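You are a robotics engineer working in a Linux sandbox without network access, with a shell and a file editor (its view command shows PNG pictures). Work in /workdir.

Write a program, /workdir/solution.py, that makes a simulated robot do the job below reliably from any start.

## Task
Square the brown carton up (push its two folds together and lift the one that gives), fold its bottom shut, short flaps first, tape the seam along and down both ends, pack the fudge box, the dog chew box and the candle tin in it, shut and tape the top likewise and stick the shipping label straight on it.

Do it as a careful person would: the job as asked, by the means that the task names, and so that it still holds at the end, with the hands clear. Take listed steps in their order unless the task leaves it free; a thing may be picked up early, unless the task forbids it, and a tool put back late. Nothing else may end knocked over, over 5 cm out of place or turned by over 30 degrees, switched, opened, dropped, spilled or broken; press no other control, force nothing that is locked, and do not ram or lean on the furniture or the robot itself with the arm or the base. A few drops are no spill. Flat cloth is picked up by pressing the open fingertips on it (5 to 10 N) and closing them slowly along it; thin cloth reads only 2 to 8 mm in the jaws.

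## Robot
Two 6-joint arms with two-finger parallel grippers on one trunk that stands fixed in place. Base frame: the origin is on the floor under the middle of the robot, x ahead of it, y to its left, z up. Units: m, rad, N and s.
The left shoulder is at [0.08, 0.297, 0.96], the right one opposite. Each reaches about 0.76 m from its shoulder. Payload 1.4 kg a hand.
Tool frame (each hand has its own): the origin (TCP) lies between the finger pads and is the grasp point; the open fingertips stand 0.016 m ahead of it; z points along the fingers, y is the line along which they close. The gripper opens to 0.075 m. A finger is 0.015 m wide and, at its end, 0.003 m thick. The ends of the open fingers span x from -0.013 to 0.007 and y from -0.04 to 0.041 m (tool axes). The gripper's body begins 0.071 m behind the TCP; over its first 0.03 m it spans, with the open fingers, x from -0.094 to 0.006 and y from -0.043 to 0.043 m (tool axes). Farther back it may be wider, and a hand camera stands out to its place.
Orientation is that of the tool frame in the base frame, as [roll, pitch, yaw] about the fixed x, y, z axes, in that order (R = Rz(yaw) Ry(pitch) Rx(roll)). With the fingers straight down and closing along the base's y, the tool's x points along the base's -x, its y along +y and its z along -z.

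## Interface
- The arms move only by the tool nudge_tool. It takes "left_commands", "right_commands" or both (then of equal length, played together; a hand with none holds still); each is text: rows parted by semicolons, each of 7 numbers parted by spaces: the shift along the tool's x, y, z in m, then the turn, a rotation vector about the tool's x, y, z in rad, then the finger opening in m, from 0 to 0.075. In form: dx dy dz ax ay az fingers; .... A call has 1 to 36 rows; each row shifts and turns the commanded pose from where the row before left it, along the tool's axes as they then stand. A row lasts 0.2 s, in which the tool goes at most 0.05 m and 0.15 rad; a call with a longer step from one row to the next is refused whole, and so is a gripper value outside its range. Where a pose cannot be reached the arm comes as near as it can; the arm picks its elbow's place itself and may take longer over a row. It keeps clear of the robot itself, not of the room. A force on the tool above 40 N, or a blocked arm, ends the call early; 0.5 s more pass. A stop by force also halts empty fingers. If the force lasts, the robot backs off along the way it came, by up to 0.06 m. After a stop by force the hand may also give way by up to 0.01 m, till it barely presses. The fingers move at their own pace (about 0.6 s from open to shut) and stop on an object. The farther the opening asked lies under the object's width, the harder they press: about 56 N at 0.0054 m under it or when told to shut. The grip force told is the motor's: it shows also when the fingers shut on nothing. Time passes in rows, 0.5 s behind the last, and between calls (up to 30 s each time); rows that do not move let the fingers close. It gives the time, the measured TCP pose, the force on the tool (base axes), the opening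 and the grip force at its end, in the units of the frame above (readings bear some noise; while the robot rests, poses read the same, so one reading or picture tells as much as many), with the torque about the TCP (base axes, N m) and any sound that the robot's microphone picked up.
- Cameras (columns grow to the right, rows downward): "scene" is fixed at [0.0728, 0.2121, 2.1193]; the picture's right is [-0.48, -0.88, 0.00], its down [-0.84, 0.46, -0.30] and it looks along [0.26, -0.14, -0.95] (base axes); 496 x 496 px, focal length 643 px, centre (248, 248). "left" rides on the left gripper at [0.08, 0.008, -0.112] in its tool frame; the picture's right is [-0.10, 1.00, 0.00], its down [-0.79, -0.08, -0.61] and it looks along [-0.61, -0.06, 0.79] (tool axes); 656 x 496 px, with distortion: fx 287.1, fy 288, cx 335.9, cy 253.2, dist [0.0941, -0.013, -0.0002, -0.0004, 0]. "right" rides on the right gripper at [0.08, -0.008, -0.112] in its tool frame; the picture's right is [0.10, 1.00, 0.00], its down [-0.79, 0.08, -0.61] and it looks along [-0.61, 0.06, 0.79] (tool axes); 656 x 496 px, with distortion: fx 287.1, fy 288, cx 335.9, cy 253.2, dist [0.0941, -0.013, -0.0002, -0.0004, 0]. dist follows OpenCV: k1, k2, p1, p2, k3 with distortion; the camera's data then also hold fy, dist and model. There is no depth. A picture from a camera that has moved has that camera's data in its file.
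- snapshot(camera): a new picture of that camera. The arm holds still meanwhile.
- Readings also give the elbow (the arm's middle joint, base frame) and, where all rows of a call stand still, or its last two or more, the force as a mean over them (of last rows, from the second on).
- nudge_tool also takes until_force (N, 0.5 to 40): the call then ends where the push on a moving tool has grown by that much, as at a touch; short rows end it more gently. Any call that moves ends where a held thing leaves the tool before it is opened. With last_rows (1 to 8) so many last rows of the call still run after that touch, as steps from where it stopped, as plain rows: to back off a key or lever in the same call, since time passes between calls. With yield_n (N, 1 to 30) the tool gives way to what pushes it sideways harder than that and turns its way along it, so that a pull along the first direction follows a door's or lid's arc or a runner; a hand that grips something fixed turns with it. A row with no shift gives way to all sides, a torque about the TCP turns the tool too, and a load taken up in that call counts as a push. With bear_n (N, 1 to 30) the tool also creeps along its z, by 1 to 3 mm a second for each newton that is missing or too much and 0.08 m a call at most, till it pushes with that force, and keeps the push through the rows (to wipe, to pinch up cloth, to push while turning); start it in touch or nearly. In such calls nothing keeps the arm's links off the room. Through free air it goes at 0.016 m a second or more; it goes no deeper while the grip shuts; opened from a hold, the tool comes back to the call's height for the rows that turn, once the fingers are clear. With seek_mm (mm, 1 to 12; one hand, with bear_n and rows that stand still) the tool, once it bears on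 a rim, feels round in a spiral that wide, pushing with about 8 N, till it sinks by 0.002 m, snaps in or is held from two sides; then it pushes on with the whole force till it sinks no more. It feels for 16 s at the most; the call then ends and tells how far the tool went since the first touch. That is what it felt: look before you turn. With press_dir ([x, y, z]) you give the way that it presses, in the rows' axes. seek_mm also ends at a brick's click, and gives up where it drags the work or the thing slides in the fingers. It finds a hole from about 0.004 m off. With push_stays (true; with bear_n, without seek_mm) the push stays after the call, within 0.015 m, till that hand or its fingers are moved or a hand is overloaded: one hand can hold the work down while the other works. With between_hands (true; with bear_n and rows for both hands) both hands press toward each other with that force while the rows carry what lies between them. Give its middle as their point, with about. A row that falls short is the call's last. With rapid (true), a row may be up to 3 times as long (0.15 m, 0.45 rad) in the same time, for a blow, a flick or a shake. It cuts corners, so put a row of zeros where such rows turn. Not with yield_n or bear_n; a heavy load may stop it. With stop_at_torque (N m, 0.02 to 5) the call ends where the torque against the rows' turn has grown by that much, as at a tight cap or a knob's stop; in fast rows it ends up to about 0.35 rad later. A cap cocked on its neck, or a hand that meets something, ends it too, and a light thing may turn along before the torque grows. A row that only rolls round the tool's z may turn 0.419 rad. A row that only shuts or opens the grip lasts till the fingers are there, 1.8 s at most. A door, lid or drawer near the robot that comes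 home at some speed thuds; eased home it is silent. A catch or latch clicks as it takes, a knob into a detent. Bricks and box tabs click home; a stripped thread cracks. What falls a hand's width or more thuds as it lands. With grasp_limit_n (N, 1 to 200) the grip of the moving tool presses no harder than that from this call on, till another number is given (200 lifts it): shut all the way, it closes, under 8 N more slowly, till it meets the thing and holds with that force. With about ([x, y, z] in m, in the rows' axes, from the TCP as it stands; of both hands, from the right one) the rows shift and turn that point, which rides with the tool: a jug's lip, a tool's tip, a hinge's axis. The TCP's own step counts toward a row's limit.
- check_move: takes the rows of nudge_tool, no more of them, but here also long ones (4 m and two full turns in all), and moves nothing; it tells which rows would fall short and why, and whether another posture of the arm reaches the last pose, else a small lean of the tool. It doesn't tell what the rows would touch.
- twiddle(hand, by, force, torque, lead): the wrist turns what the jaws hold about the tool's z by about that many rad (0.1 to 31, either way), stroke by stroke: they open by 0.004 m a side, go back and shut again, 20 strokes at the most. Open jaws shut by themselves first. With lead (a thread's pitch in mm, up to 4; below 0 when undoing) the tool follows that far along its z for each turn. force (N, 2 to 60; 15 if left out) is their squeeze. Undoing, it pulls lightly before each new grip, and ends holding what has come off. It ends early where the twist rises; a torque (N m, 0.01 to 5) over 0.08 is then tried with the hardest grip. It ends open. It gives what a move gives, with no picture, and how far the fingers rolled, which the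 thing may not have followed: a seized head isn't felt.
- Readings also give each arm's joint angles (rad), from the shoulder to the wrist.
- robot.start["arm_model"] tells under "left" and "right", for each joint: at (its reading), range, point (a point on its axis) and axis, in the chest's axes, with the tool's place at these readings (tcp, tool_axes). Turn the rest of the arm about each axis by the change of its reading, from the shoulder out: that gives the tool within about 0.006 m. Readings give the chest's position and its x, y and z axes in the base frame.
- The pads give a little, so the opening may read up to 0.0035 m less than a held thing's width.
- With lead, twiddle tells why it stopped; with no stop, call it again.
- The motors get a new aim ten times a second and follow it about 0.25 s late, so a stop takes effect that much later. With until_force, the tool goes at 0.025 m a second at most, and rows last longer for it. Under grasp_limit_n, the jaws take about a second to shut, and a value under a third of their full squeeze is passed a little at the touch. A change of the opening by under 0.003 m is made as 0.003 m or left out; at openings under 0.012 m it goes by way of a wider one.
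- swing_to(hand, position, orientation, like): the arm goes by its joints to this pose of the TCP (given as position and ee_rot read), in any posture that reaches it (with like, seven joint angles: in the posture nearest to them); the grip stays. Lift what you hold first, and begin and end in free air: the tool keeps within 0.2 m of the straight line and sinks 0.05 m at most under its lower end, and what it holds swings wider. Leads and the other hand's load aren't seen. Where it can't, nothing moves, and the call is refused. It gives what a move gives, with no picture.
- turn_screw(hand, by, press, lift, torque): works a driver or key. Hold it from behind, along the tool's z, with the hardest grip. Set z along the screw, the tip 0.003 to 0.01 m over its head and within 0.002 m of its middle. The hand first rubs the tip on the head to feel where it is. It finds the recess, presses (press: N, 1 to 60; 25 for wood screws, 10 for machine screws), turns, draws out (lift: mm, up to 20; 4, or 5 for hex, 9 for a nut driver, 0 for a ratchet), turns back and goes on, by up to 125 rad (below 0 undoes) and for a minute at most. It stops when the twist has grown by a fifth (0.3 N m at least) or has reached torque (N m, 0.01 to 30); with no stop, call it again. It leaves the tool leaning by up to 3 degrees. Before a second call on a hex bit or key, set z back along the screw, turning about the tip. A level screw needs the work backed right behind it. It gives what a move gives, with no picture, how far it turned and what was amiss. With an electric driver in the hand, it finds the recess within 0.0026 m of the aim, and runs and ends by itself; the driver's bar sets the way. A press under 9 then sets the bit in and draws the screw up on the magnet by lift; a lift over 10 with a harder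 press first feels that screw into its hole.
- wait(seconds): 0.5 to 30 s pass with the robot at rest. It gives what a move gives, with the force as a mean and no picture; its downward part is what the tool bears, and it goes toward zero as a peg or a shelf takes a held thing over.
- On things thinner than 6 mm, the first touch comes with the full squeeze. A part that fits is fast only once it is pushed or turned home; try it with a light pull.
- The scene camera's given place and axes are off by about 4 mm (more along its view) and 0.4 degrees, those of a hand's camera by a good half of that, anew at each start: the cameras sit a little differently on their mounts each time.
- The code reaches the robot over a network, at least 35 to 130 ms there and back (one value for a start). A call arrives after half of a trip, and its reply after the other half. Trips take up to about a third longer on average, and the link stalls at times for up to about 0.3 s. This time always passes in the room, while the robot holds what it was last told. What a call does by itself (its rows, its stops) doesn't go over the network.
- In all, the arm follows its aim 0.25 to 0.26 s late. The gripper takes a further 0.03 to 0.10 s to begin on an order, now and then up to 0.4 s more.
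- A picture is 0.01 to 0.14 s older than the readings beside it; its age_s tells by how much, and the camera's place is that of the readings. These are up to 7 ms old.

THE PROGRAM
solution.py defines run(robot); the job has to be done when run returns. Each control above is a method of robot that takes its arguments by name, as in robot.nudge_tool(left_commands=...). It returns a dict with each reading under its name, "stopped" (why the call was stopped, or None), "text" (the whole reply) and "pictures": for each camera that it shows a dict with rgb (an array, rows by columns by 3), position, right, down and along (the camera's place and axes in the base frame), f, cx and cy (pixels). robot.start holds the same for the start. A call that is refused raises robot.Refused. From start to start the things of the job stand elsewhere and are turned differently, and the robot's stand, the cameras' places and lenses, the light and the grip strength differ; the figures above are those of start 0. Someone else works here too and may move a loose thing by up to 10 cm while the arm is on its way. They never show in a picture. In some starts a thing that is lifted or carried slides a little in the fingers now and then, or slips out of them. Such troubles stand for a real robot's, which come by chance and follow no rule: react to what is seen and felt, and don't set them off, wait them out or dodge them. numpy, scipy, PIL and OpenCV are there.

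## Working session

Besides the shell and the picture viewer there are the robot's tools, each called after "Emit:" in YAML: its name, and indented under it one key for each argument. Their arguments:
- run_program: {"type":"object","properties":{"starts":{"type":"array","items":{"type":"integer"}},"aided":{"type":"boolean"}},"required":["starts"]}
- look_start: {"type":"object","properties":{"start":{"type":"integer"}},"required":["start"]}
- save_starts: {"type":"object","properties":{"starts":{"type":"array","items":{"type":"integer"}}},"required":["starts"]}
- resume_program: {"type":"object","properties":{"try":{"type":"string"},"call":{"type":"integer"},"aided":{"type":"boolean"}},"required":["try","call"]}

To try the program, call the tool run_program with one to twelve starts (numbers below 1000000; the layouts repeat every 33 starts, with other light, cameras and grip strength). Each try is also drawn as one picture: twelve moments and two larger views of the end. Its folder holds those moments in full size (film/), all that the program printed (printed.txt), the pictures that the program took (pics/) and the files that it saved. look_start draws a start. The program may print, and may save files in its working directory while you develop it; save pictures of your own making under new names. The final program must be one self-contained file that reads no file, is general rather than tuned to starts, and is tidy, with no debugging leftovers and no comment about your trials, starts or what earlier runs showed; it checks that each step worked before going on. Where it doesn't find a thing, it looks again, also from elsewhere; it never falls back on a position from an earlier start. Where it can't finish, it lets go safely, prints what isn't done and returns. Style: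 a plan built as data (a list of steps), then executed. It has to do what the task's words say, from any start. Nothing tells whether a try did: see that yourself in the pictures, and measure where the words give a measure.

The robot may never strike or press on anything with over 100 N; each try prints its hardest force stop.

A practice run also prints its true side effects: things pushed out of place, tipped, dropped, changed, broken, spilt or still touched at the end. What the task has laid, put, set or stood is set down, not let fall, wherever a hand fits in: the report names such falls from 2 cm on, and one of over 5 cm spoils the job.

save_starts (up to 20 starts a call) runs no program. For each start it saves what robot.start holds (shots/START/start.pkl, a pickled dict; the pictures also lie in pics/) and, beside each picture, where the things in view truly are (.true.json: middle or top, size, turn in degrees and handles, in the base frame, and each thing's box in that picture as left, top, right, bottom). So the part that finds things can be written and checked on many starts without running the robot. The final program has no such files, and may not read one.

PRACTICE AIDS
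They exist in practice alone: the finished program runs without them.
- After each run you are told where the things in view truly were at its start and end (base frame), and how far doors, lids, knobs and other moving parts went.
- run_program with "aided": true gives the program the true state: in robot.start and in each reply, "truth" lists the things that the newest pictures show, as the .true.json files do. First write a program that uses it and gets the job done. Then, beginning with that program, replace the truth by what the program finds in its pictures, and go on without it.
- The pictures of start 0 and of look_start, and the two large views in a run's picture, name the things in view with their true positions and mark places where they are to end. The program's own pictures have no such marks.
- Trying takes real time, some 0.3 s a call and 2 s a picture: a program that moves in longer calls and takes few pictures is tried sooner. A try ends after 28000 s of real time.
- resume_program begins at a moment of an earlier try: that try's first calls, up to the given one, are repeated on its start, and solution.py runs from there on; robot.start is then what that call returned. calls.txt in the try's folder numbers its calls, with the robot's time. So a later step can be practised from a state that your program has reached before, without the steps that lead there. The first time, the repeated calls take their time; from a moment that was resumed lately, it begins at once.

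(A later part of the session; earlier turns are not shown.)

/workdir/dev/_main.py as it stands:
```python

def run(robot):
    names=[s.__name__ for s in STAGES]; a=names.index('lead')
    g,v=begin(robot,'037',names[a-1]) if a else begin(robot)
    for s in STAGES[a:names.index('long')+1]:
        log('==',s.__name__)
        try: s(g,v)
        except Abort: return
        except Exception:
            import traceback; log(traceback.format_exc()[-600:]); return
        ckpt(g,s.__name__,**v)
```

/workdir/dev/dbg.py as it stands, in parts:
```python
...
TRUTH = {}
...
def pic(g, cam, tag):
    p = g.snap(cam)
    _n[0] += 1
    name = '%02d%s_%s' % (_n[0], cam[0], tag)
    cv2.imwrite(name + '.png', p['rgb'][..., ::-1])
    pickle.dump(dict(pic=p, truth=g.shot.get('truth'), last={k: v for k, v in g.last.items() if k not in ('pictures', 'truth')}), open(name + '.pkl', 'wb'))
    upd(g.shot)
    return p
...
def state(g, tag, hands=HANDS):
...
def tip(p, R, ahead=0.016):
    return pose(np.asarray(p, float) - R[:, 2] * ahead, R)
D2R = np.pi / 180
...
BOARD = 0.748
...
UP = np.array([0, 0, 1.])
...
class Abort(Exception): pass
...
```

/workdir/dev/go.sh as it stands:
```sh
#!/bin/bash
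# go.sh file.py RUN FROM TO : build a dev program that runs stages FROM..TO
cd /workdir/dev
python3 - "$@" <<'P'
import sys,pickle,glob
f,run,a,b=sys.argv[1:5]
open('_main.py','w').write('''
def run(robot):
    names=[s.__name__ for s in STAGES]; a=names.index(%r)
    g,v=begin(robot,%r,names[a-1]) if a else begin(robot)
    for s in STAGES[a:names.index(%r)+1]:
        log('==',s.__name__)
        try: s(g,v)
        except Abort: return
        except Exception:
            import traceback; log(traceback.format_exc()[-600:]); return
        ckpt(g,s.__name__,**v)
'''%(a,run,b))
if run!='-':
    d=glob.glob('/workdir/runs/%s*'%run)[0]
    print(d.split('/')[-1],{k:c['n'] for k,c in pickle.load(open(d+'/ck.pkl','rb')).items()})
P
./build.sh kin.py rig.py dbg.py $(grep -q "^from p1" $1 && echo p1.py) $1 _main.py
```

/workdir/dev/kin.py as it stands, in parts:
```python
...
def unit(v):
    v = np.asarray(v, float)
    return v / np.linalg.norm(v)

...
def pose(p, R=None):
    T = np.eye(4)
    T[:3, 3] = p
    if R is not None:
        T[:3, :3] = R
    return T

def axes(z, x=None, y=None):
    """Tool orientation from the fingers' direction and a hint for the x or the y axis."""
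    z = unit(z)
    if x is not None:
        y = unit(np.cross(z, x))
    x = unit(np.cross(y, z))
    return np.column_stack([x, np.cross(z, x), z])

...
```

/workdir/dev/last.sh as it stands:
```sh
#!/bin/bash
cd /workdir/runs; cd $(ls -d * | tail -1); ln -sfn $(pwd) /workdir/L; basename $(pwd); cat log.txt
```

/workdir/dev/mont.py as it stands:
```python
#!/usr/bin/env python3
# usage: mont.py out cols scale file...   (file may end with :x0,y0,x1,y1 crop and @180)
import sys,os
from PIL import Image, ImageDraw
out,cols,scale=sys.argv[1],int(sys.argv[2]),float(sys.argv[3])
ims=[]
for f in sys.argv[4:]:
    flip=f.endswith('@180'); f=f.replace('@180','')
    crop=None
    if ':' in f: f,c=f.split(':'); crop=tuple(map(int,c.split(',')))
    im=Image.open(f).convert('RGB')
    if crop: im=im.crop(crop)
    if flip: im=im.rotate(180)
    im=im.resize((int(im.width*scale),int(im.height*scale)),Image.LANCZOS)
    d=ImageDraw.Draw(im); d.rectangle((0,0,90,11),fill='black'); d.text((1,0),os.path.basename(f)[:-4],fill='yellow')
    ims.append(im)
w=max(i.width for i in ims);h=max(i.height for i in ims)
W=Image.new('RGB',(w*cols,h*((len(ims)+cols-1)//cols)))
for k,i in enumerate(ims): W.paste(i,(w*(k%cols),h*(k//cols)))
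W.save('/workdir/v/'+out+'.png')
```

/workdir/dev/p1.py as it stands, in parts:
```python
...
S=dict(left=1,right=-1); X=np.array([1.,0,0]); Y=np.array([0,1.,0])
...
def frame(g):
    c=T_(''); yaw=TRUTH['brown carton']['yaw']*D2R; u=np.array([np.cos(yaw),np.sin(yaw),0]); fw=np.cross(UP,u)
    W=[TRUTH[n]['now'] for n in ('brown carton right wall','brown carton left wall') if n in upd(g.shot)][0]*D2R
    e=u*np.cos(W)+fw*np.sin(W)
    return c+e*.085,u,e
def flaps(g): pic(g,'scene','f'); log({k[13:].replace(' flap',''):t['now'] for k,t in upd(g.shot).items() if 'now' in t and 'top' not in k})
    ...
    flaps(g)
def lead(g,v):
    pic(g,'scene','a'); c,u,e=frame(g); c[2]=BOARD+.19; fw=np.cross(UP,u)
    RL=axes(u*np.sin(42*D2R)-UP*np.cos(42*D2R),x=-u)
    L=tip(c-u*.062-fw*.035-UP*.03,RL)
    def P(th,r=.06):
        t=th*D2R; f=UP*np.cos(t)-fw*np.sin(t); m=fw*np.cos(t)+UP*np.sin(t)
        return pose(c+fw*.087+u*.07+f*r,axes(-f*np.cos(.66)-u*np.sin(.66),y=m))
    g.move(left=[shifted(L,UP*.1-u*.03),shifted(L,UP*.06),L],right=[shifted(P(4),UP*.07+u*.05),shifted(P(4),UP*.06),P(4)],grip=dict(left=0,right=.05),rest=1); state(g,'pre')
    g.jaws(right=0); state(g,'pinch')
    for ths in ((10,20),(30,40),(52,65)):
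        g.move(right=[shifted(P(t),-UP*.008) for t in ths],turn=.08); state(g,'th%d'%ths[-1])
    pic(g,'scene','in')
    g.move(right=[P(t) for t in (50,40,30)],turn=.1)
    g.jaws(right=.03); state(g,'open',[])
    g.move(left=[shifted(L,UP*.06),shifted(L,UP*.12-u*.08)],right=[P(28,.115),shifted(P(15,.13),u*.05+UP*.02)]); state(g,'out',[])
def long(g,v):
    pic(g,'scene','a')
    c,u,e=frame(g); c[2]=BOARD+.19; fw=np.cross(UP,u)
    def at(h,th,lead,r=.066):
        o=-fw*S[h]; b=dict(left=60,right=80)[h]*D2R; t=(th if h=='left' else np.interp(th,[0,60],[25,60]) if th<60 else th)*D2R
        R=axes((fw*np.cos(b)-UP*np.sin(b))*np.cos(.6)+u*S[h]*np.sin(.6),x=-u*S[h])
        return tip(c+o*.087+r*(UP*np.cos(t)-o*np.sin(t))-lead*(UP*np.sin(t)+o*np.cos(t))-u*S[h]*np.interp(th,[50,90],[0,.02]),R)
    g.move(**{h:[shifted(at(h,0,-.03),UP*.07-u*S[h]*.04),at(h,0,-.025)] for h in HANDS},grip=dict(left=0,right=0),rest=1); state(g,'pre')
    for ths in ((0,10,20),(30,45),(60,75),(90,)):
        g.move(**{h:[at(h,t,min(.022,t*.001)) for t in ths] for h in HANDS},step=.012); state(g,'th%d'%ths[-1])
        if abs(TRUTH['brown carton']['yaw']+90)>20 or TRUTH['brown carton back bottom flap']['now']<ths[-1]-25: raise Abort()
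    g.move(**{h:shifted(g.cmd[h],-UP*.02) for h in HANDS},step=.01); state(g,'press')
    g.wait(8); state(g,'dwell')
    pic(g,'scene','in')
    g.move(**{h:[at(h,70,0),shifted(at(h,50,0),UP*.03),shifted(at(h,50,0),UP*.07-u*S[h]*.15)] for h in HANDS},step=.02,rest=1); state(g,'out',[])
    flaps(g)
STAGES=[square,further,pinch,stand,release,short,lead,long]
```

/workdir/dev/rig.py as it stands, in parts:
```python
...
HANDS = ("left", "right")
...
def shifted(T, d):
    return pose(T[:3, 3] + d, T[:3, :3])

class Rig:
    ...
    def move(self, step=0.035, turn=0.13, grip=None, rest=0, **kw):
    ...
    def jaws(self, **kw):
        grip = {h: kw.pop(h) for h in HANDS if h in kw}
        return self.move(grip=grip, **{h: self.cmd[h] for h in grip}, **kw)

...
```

Emit:
resume_program:
  try: "037_start11"
  call: 27
  aided: true

```text
start 11: the program ran to its end; ended at 117 s after 15 calls; force stops 0; side effects: parcel front bottom is still touched; picture: runs/038_start11/film.png
truly, at the start (base frame, m): brown carton middle [0.425, -0.005, 0.75], turned -90.0 degrees; fudge box middle [0.31, 0.24, 0.766], turned -86.0 degrees; brown carton inside top [0.38, -0.005, 0.836], turned -90.0 degrees; dog chew box middle [0.418, 0.236, 0.768], turned -146.0 degrees; candle tin middle [0.315, -0.355, 0.768], turned -90.0 degrees; shipping label middle [0.545, 0.26, 0.823], turned -90.0 degrees; brown carton left bottom flap middle [0.335, 0.03, 0.757], turned to 0.0 degrees (shut 90.0, open 0.0); brown carton back bottom flap middle [0.331, -0.175, 0.76], turned to 0.0 degrees (shut 90.0, open 0.0); brown carton front bottom flap middle [0.331, -0.005, 0.75], turned to 0.0 degrees (shut 90.0, open 0.0); brown carton left wall middle [0.425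, 0.03, 0.757], turned to 2.0 degrees (shut 90.0, open 0.0); label feeder middle [0.571, 0.26, 0.785], turned -90.0 degrees; brown carton right bottom flap middle [0.335, -0.21, 0.753], turned to -0.0 degrees (shut 90.0, open 0.0); brown carton back wall middle [0.425, -0.175, 0.76], turned to 178.0 degrees (shut 90.0, open 0.0); brown carton left top flap middle [0.515, 0.03, 0.757], turned to 0.0 degrees (shut 90.0, open 0.0); grey packing board middle [0.45, -0.09, 0.744], turned -90.0 degrees; brown carton right wall middle [0.425, -0.21, 0.753], turned to 2.0 degrees (shut 90.0, open 0.0)
truly, at the end (base frame, m): brown carton middle [0.412, -0.083, 0.884], turned -87.0 degrees; fudge box middle [0.31, 0.24, 0.766], turned -86.0 degrees; brown carton inside top [0.498, -0.079, 0.93], turned -87.0 degrees; dog chew box middle [0.418, 0.236, 0.768], turned -146.0 degrees; candle tin middle [0.315, -0.355, 0.768], turned -90.0 degrees; shipping label middle [0.545, 0.26, 0.823], turned -90.0 degrees; brown carton front bottom flap middle [0.408, -0.084, 0.978], turned to -4.2 degrees (shut 90.0, open 0.0); brown carton right bottom flap middle [0.502, -0.157, 0.936], turned to 84.7 degrees (shut 90.0, open 0.0); brown carton left bottom flap middle [0.494, 0.0, 0.936], turned to 85.3 degrees (shut 90.0, open 0.0); brown carton back bottom flap middle [0.563, -0.075, 0.974], turned to 29.0 degrees (shut 90.0, open 0.0); brown carton right wall middle [0.505, -0.2, 0.885], turned to 90.1 degrees (shut 90.0, open 0.0); brown carton back wall middle [0.585, -0.073, 0.886], turned to 89.9 degrees (shut 90.0, open 0.0); brown carton front top flap middle [0.412, -0.083, 0.791], turned to -0.6 degrees (shut 90.0, open 0.0); brown carton left wall middle [0.492, 0.043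, 0.885], turned to 90.1 degrees (shut 90.0, open 0.0); brown carton right top flap middle [0.506, -0.2, 0.795], turned to -0.0 degrees (shut 90.0, open 0.0); grey packing board middle [0.45, -0.091, 0.744], turned -90.0 degrees
truly, parts that move: brown carton left bottom flap turns from 90 (shut) to 0 (open) degrees: 0 at the start, 0 to 135 on the way, 85.3 at the end; brown carton back bottom flap turns from 90 (shut) to 0 (open) degrees: 0 at the start, 0 to 59.9 on the way, 29 at the end; brown carton front bottom flap turns from 90 (shut) to 0 (open) degrees: 0 at the start, -4.2 to 9.7 on the way, -4.2 at the end; brown carton left wall turns from 90 (shut) to 0 (open) degrees: 2 at the start, 2 to 91.4 on the way, 90.1 at the end; brown carton right bottom flap turns from 90 (shut) to 0 (open) degrees: -0 at the start, -0 to 134.2 on the way, 84.7 at the end; brown carton back wall turns from 90 (shut) to 0 (open) degrees: 178 at the start, 88.6 to 178 on the way, 89.9 at the end; brown carton left top flap turns from 90 (shut) to 0 (open) degrees: 0 at the start, 0 to 0 on the way, 0 at the end; brown carton right wall turns from 90 (shut) to 0 (open) degrees: 2 at the start, 2 to 91.4 on the way, 90.1 at the end
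```

```bash
cd /workdir; dev/last.sh; dev/mont.py a 3 0.9 L/0[245]*.png
```

```text
038_start11
resumed 88.9 88.9 0,0,0,0,-1,0
== lead
pre t95 C[352,-86,884 y-85 t90] L[545,260,823 y-90 t0] Fu[310,240,766 y-86 t0] Do[418,236,768 y-146 t0] Ti[315,-355,768 y-90 t0] bb=1 fb=0 lb=108 rb=81 bt=1 ft=1 lt=0 W=88 |l 399,-15,934 e4,-3,14 r-2,-2,0 F3,-1,2 w0.0 |r 526,-143,1002 e1,1,4 r0,0,0 F-1,0,-1 w49.8
pinch t97 C[349,-88,884 y-84 t90] bb=4 lb=109 |l 399,-15,933 e4,-2,13 r-2,-2,0 F0,0,2 w0.0 |r 525,-143,999 e1,1,1 r0,0,0 F1,0,1 w2.7
th20 t98 C[350,-88,885 y-85 t90] bb=20 rb=82 W=90 |l 399,-14,933 e4,-2,13 r-2,-2,0 F0,0,2 w0.0 |r 509,-142,996 e1,4,9 r1,0,-1 F5,0,4 w2.7
th40 t100 C[349,-91,885 y-84 t90] bb=40 rb=85 W=91 |l 398,-15,933 e4,-2,13 r-2,-2,0 F0,0,2 w0.0 |r 490,-143,985 e0,4,9 r1,0,0 F3,1,3 w2.7
th65 t102 C[355,-91,884 y-84 t86] bb=60 lb=112 rb=87 ft=-10 rt=0 |l 398,-15,933 e4,-2,13 r-2,-2,0 F0,-1,2 w0.0 |r 475,-144,975 e1,5,20 r2,1,0 F1,-2,12 w3.0
open t105 C[349,-91,884 y-85 t90] bb=29 lb=109 rb=84 ft=0 W=90
out t106 bb=28 lb=85
CKPT lead call 37
== long
pre t113 |l 315,-82,1017 e0,2,2 r0,0,0 F0,0,0 w0.0 |r 512,-85,1024 e-2,0,3 r0,0,0 F2,-1,1 w0.0
th20 t114 C[362,-94,884 y-84 t90] bb=44 fb=10 lb=87 rb=86 bt=2 |l 364,-85,1007 e-17,-6,2 r-1,2,-3 F-8,4,0 w0.0 |r 487,-88,1001 e24,2,9 r1,-6,0 F7,1,3 w0.0
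th45 t116 C[386,-97,884 y-82 t90] bb=60 fb=8 lb=88 rb=88 bt=3 ft=-1 |l 383,-90,989 e-18,-13,9 r-2,2,-3 F-4,-1,2 w0.0 |r 482,-87,996 e28,4,20 r2,-8,0 F4,0,3 w0.0
th75 t117 C[412,-83,884 y-87 t89] bb=29 fb=-4 lb=85 rb=85 bt=1 |l 402,-71,952 e-6,-7,6 r-1,0,-1 F0,-4,4 w0.0 |r 460,-99,953 e10,5,7 r1,-2,0 F5,1,2 w0.0
```

```bash
cd /workdir
cd dev; python3 - <<'E'
s=open('p1.py').read()
a=s.index("def lead(g,v)")
s=s[:a]+'''def long(g,v):
    pic(g,'scene','a'); c,u,e=frame(g); c[2]=BOARD+.19; fw=np.cross(UP,u)
    RL=axes(u*np.sin(42*D2R)-UP*np.cos(42*D2R),x=-u)
    L=tip(c-u*.062-fw*.035-UP*.03,RL)
    def fm(th,o): t=th*D2R; return UP*np.cos(t)-o*np.sin(t), o*np.cos(t)+UP*np.sin(t)
    def RP(th): f,m=fm(th,fw); return axes(-f*np.cos(.66)-u*np.sin(.66),y=m)
    def P(th,r=.06): return pose(c+fw*.087+u*.06+fm(th,fw)[0]*r,RP(th))
    g.move(left=[shifted(L,UP*.1-u*.03),shifted(L,UP*.06),L],right=[shifted(P(4),UP*.07+u*.05),shifted(P(4),UP*.06),P(4)],grip=dict(left=0,right=.05),rest=1); state(g,'pre')
    g.jaws(right=0)
    g.move(right=[shifted(P(t),-UP*.008) for t in (10,20,30,42)],turn=.08); state(g,'th42')
    RN=axes(unit(fw+u*.5)*np.cos(.7)-UP*np.sin(.7),x=-UP)
    def N(th,lead,r=.07):
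        f,m=fm(th,-fw); return tip(c-fw*.087+f*r-m*lead+u*np.interp(th,[50,90],[.04,-.01]),RN)
    g.move(left=[shifted(L,UP*.06),shifted(L,UP*.15-u*.04),shifted(N(0,-.04),UP*.07-u*.1),shifted(N(0,-.035),-u*.03),N(0,-.02)],rest=1); state(g,'pre')
    for ths in ((0,10,20),(30,45),(60,75,90)):
        g.move(left=[N(t,min(.03,t*.002)) for t in ths],right=[shifted(P(38),-UP*.008-fw*.03*np.cos(t*D2R)*min(1,t/20)) for t in ths],step=.012); state(g,'th%d'%ths[-1])
    def Q(th,lean,lead,w=.05,r=.062):
        R=RP(lean); return tip(c+fw*.087+u*.06+fm(th,fw)[0]*r-R[:,1]*w/2-UP*lead,R)
    g.move(right=Q(35,25,.005),grip=dict(right=.05),turn=.06,rest=1); state(g,'open')
    for t,lean,lead in ((55,20,.02),(75,12,.025),(90,8,.03)):
        g.move(right=Q(t,lean,lead),step=.012,turn=.1); state(g,'p%d'%t)
    pic(g,'scene','in')
    g.move(**{h:[shifted(g.cmd[h],UP*.1),shifted(g.cmd[h],UP*.14-u*S[h]*.15)] for h in HANDS},step=.025,rest=1); state(g,'out',[])
    flaps(g)
STAGES=[square,further,pinch,stand,release,short,long]
'''
open('p1.py','w').write(s)
E
./go.sh p1.py 037 long long
```

```text
037_start11 {'short': 27}
built
```

Emit:
resume_program:
  try: "037_start11"
  call: 27
  aided: true

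```text
start 11: the program ran to its end; ended at 117 s after 15 calls; force stops 0; side effects: none; picture: runs/039_start11/film.png
truly, at the start (base frame, m): brown carton middle [0.425, -0.005, 0.75], turned -90.0 degrees; fudge box middle [0.31, 0.24, 0.766], turned -86.0 degrees; brown carton inside top [0.38, -0.005, 0.836], turned -90.0 degrees; dog chew box middle [0.418, 0.236, 0.768], turned -146.0 degrees; candle tin middle [0.315, -0.355, 0.768], turned -90.0 degrees; shipping label middle [0.545, 0.26, 0.823], turned -90.0 degrees; brown carton left bottom flap middle [0.335, 0.03, 0.757], turned to 0.0 degrees (shut 90.0, open 0.0); brown carton back bottom flap middle [0.331, -0.175, 0.76], turned to 0.0 degrees (shut 90.0, open 0.0); brown carton front bottom flap middle [0.331, -0.005, 0.75], turned to 0.0 degrees (shut 90.0, open 0.0); brown carton left wall middle [0.425, 0.03, 0.757], turned to 2.0 degrees (shut 90.0, open 0.0); label feeder middle [0.571, 0.26, 0.785], turned -90.0 degrees; brown carton right bottom flap middle [0.335, -0.21, 0.753], turned to -0.0 degrees (shut 90.0, open 0.0); brown carton back wall middle [0.425, -0.175, 0.76], turned to 178.0 degrees (shut 90.0, open 0.0); brown carton left top flap middle [0.515, 0.03, 0.757], turned to 0.0 degrees (shut 90.0, open 0.0); grey packing board middle [0.45, -0.09, 0.744], turned -90.0 degrees; brown carton right wall middle [0.425, -0.21, 0.753], turned to 2.0 degrees (shut 90.0, open 0.0)
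truly, at the end (base frame, m): brown carton middle [0.425, -0.071, 0.884], turned -110.0 degrees; fudge box middle [0.31, 0.24, 0.766], turned -86.0 degrees; brown carton inside top [0.507, -0.1, 0.929], turned -110.0 degrees; dog chew box middle [0.418, 0.236, 0.768], turned -146.0 degrees; candle tin middle [0.315, -0.355, 0.768], turned -90.0 degrees; shipping label middle [0.545, 0.26, 0.823], turned -90.0 degrees; brown carton front bottom flap middle [0.424, -0.071, 0.978], turned to -1.0 degrees (shut 90.0, open 0.0); brown carton right bottom flap middle [0.48, -0.176, 0.935], turned to 84.7 degrees (shut 90.0, open 0.0); brown carton right wall middle [0.465, -0.216, 0.884], turned to 89.3 degrees (shut 90.0, open 0.0); brown carton left bottom flap middle [0.533, -0.027, 0.937], turned to 81.9 degrees (shut 90.0, open 0.0); brown carton back bottom flap middle [0.573, -0.126, 0.975], turned to 21.3 degrees (shut 90.0, open 0.0); brown carton left wall middle [0.548, 0.013, 0.884], turned to 89.3 degrees (shut 90.0, open 0.0); brown carton right top flap middle [0.465, -0.216, 0.795], turned to -0.0 degrees (shut 90.0, open 0.0); brown carton back wall middle [0.588, -0.132, 0.884], turned to 90.7 degrees (shut 90.0, open 0.0); brown carton front top flap middle [0.426, -0.071, 0.791], turned to 0.7 degrees (shut 90.0, open 0.0); brown carton left top flap middle [0.548, 0.013, 0.795], turned to 0.0 degrees (shut 90.0, open 0.0)
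truly, parts that move: brown carton left bottom flap turns from 90 (shut) to 0 (open) degrees: 0 at the start, 0 to 108.7 on the way, 81.9 at the end; brown carton back bottom flap turns from 90 (shut) to 0 (open) degrees: 0 at the start, 0 to 42 on the way, 21.3 at the end; brown carton front bottom flap turns from 90 (shut) to 0 (open) degrees: 0 at the start, -1 to 13.9 on the way, -1 at the end; brown carton left wall turns from 90 (shut) to 0 (open) degrees: 2 at the start, 2 to 91.9 on the way, 89.3 at the end; brown carton right bottom flap turns from 90 (shut) to 0 (open) degrees: -0 at the start, -0 to 98 on the way, 84.7 at the end; brown carton back wall turns from 90 (shut) to 0 (open) degrees: 178 at the start, 88.1 to 178 on the way, 90.7 at the end; brown carton left top flap turns from 90 (shut) to 0 (open) degrees: 0 at the start, 0 to 0 on the way, 0 at the end; brown carton right wall turns from 90 (shut) to 0 (open) degrees: 2 at the start, 2 to 91.9 on the way, 89.3 at the end
```

```bash
cd /workdir; dev/last.sh; dev/mont.py a 3 0.9 L/0[2345]*.png
```

```text
039_start11
resumed 88.9 88.9 0,0,0,0,-1,0
== long
pre t95 C[351,-86,884 y-85 t90] L[545,260,823 y-90 t0] Fu[310,240,766 y-86 t0] Do[418,236,768 y-146 t0] Ti[315,-355,768 y-90 t0] bb=1 fb=0 lb=107 rb=81 ft=1 rt=0 W=88 |l 399,-14,934 e5,-1,15 r-2,-2,-1 F-1,0,2 w0.0 |r 524,-133,1002 e0,1,4 r0,0,0 F-4,0,-2 w49.8
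th42 t99 C[352,-94,884 y-84 t90] bb=42 lb=109 rb=84 ft=0 W=92 |l 399,-14,934 e4,-2,14 r-2,-2,-1 F1,-1,3 w0.0 |r 490,-133,984 e2,4,9 r1,0,0 F2,-1,4 w2.7
pre t104 lb=89 |l 322,-125,1018 e0,1,0 r-1,0,0 F-2,2,0 w0.0 |r 490,-133,984 e2,4,9 r1,0,0 F1,0,2 w2.7
th20 t106 C[350,-95,885 y-88 t90] bb=41 fb=11 lb=88 rb=85 ft=-1 W=91 |l 353,-135,1003 e-40,-15,-1 r-1,4,-6 F-10,-2,3 w0.0 |r 484,-141,986 e21,-1,8 r1,-3,-3 F11,0,0 w2.7
th45 t107 C[365,-100,885 y-90 t90] bb=42 fb=14 |l 369,-143,999 e-43,-24,22 r-3,2,-7 F-13,0,8 w0.0 |r 496,-150,985 e26,-12,8 r0,-3,-5 F10,-2,0 w2.7
th90 t109 C[392,-102,885 y-88 t87] fb=7 ft=-3 |l 379,-113,941 e-28,-45,22 r-7,1,-8 F-8,-4,7 w0.0 |r 520,-150,990 e29,-13,13 r-1,-6,-5 F6,0,0 w2.7
open t111 C[428,-75,884 y-103 t90] bb=21 fb=-1 lb=82 rb=84 ft=-1 W=90 |l 409,-79,935 e2,-11,17 r-3,-1,-1 F-1,0,2 w0.0 |r 466,-149,985 e1,0,0 r-1,-1,-1 F-2,1,-1 w49.8
p55 t112 C[428,-72,884 y-108 t90] rb=87 ft=0 |l 408,-77,933 e2,-9,15 r-3,-1,-1 F-1,-1,2 w0.0 |r 453,-149,962 e3,2,5 r0,-1,0 F4,-1,2 w49.8
p75 t113 C[428,-72,884 y-109 t90] rb=98 W=89 |l 408,-77,933 e1,-8,14 r-2,-1,-1 F0,0,2 w0.0 |r 447,-148,948 e5,3,12 r1,-3,0 F-1,0,2 w49.8
p90 t114 rb=97 |l 408,-76,932 e1,-8,14 r-2,-1,-1 F-1,0,1 w0.0 |r 448,-148,947 e8,3,30 r2,-4,-1 F-3,-2,8 w49.8
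  lean right 454,-301,1057 0mm 9deg
out t117 C[425,-71,884 y-110 t90] G[439,-466,777 y10 t0] rb=85 ft=1
{'front bottom': -1.0, 'right bottom': 84.7, 'right wall': 89.3, 'left bottom': 81.9, 'back bottom': 21.3, 'left wall': 89.3, 'back wall': 90.7}
CKPT long call 42
```

```bash
cd /workdir
cd dev; python3 - <<'E'
s=open('p1.py').read()
s=s.replace("for t in (10,20,30,42)],turn=.08); state(g,'th42')","for t in (10,20,30,42,56)],turn=.08); state(g,'th56')\n    g.move(left=[shifted(L,UP*.05-u*.02),shifted(L,UP*.11-u*.09)]); state(g,'free',[])")
s=s.replace("g.move(left=[shifted(L,UP*.06),shifted(L,UP*.15-u*.04),shifted(N(0,-.04),UP*.07-u*.1),shifted(N(0,-.035),-u*.03),N(0,-.02)],rest=1); state(g,'pre')",
"g.move(right=[shifted(P(t),-UP*.008) for t in (46,36)])\n    g.move(left=[shifted(N(0,-.04),UP*.07-u*.12),shifted(N(0,-.035),-u*.03),N(0,-.02)],rest=1); state(g,'pre')")
s=s.replace("""    for ths in ((0,10,20),(30,45),(60,75,90)):
        g.move(left=[N(t,min(.03,t*.002)) for t in ths],right=[shifted(P(38),-UP*.008-fw*.03*np.cos(t*D2R)*min(1,t/20)) for t in ths],step=.012); state(g,'th%d'%ths[-1])""",
"""    for ths in ((0,8,16),(30,45),(60,75,90)):
        g.move(left=[N(t,min(.035,t*.0025)) for t in ths],right=[shifted(P(36),-UP*.008-fw*.02*np.cos(t*D2R)*min(1,t/16)) for t in ths],step=.012); state(g,'th%d'%ths[-1])
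        if TRUTH['brown carton front bottom flap']['now']<ths[-1]-20: pic(g,'scene','jam'); raise Abort()""")
open('p1.py','w').write(s)
E
./go.sh p1.py 037 long long
```

```text
037_start11 {'short': 27}
built
```

Emit:
resume_program:
  try: "037_start11"
  call: 27
  aided: true

```text
start 11: the program ran to its end; ended at 110 s after 10 calls; force stops 0; side effects: parcel back bottom is still touched; parcel front bottom is still touched; picture: runs/040_start11/film.png
truly, at the start (base frame, m): brown carton middle [0.425, -0.005, 0.75], turned -90.0 degrees; fudge box middle [0.31, 0.24, 0.766], turned -86.0 degrees; brown carton inside top [0.38, -0.005, 0.836], turned -90.0 degrees; dog chew box middle [0.418, 0.236, 0.768], turned -146.0 degrees; candle tin middle [0.315, -0.355, 0.768], turned -90.0 degrees; shipping label middle [0.545, 0.26, 0.823], turned -90.0 degrees; brown carton left bottom flap middle [0.335, 0.03, 0.757], turned to 0.0 degrees (shut 90.0, open 0.0); brown carton back bottom flap middle [0.331, -0.175, 0.76], turned to 0.0 degrees (shut 90.0, open 0.0); brown carton front bottom flap middle [0.331, -0.005, 0.75], turned to 0.0 degrees (shut 90.0, open 0.0); brown carton left wall middle [0.425, 0.03, 0.757], turned to 2.0 degrees (shut 90.0, open 0.0); label feeder middle [0.571, 0.26, 0.785], turned -90.0 degrees; brown carton right bottom flap middle [0.335, -0.21, 0.753], turned to -0.0 degrees (shut 90.0, open 0.0); brown carton back wall middle [0.425, -0.175, 0.76], turned to 178.0 degrees (shut 90.0, open 0.0); brown carton left top flap middle [0.515, 0.03, 0.757], turned to 0.0 degrees (shut 90.0, open 0.0); grey packing board middle [0.45, -0.09, 0.744], turned -90.0 degrees; brown carton right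 wall middle [0.425, -0.21, 0.753], turned to 2.0 degrees (shut 90.0, open 0.0)
truly, at the end (base frame, m): brown carton middle [0.371, -0.1, 0.886], turned -88.0 degrees; fudge box middle [0.31, 0.24, 0.766], turned -86.0 degrees; brown carton inside top [0.458, -0.097, 0.93], turned -88.0 degrees; dog chew box middle [0.418, 0.236, 0.768], turned -146.0 degrees; candle tin middle [0.315, -0.355, 0.768], turned -90.0 degrees; shipping label middle [0.545, 0.26, 0.823], turned -90.0 degrees; brown carton front bottom flap middle [0.384, -0.099, 0.978], turned to 16.5 degrees (shut 90.0, open 0.0); brown carton back bottom flap middle [0.516, -0.092, 0.969], turned to 41.6 degrees (shut 90.0, open 0.0); brown carton right bottom flap middle [0.459, -0.174, 0.937], turned to 85.3 degrees (shut 90.0, open 0.0); brown carton back wall middle [0.545, -0.092, 0.886], turned to 88.9 degrees (shut 90.0, open 0.0); brown carton right wall middle [0.462, -0.218, 0.887], turned to 91.1 degrees (shut 90.0, open 0.0); brown carton left bottom flap middle [0.457, -0.017, 0.933], turned to 87.9 degrees (shut 90.0, open 0.0); brown carton right top flap middle [0.462, -0.219, 0.797], turned to -0.0 degrees (shut 90.0, open 0.0); brown carton back top flap middle [0.544, -0.093, 0.792], turned to 1.6 degrees (shut 90.0, open 0.0); brown carton left wall middle [0.455, 0.026, 0.884], turned to 91.1 degrees (shut 90.0, open 0.0); brown carton front top flap middle [0.372, -0.101, 0.792], turned to 0.2 degrees (shut 90.0, open 0.0)
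truly, parts that move: brown carton left bottom flap turns from 90 (shut) to 0 (open) degrees: 0 at the start, 0 to 108.7 on the way, 87.9 at the end; brown carton back bottom flap turns from 90 (shut) to 0 (open) degrees: 0 at the start, 0 to 55.9 on the way, 41.6 at the end; brown carton front bottom flap turns from 90 (shut) to 0 (open) degrees: 0 at the start, 0 to 16.5 on the way, 16.5 at the end; brown carton left wall turns from 90 (shut) to 0 (open) degrees: 2 at the start, 2 to 91.9 on the way, 91.1 at the end; brown carton right bottom flap turns from 90 (shut) to 0 (open) degrees: -0 at the start, -0 to 86.4 on the way, 85.3 at the end; brown carton back wall turns from 90 (shut) to 0 (open) degrees: 178 at the start, 88.1 to 178 on the way, 88.9 at the end; brown carton left top flap turns from 90 (shut) to 0 (open) degrees: 0 at the start, 0 to 0 on the way, 0 at the end; brown carton right wall turns from 90 (shut) to 0 (open) degrees: 2 at the start, 2 to 91.9 on the way, 91.1 at the end
```

```bash
cd /workdir; dev/last.sh; dev/mont.py a 3 0.9 L/0[2345]*.png
```

```text
040_start11
resumed 88.9 88.9 0,0,0,0,-1,0
== long
pre t95 C[351,-86,884 y-85 t90] L[545,260,823 y-90 t0] Fu[310,240,766 y-86 t0] Do[418,236,768 y-146 t0] Ti[315,-355,768 y-90 t0] bb=1 fb=0 lb=107 rb=81 ft=1 rt=0 W=88 |l 399,-14,934 e5,-1,15 r-2,-2,-1 F-1,0,2 w0.0 |r 524,-133,1002 e0,1,4 r0,0,0 F-4,0,-2 w49.8
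th56 t100 C[354,-94,884 y-84 t90] bb=56 lb=109 rb=86 ft=0 W=92 |l 399,-14,934 e4,-1,14 r-2,-2,-1 F1,-1,3 w0.0 |r 481,-134,972 e3,4,9 r1,0,0 F2,-1,3 w2.7
free t102 lb=89
pre t107 C[351,-94,884 y-84 t90] bb=38 lb=88 rb=84 W=91 |l 320,-124,1018 e-1,2,0 r0,0,0 F-2,1,-1 w0.0 |r 492,-133,987 e0,4,8 r1,-1,0 F-1,0,1 w2.7
th16 t109 C[354,-96,885 y-86 t90] bb=40 fb=13 rb=85 |l 360,-136,1005 e-34,-16,-1 r-1,4,-5 F-8,2,0 w0.0 |r 491,-138,986 e17,0,8 r1,-3,-1 F8,1,-1 w2.7
th45 t110 C[371,-100,886 y-88 t90] bb=42 fb=16 |l 379,-143,1000 e-36,-25,27 r-4,1,-6 F-12,0,7 w0.0 |r 504,-148,986 e25,-10,8 r0,-5,-4 F9,-2,0 w2.7
```

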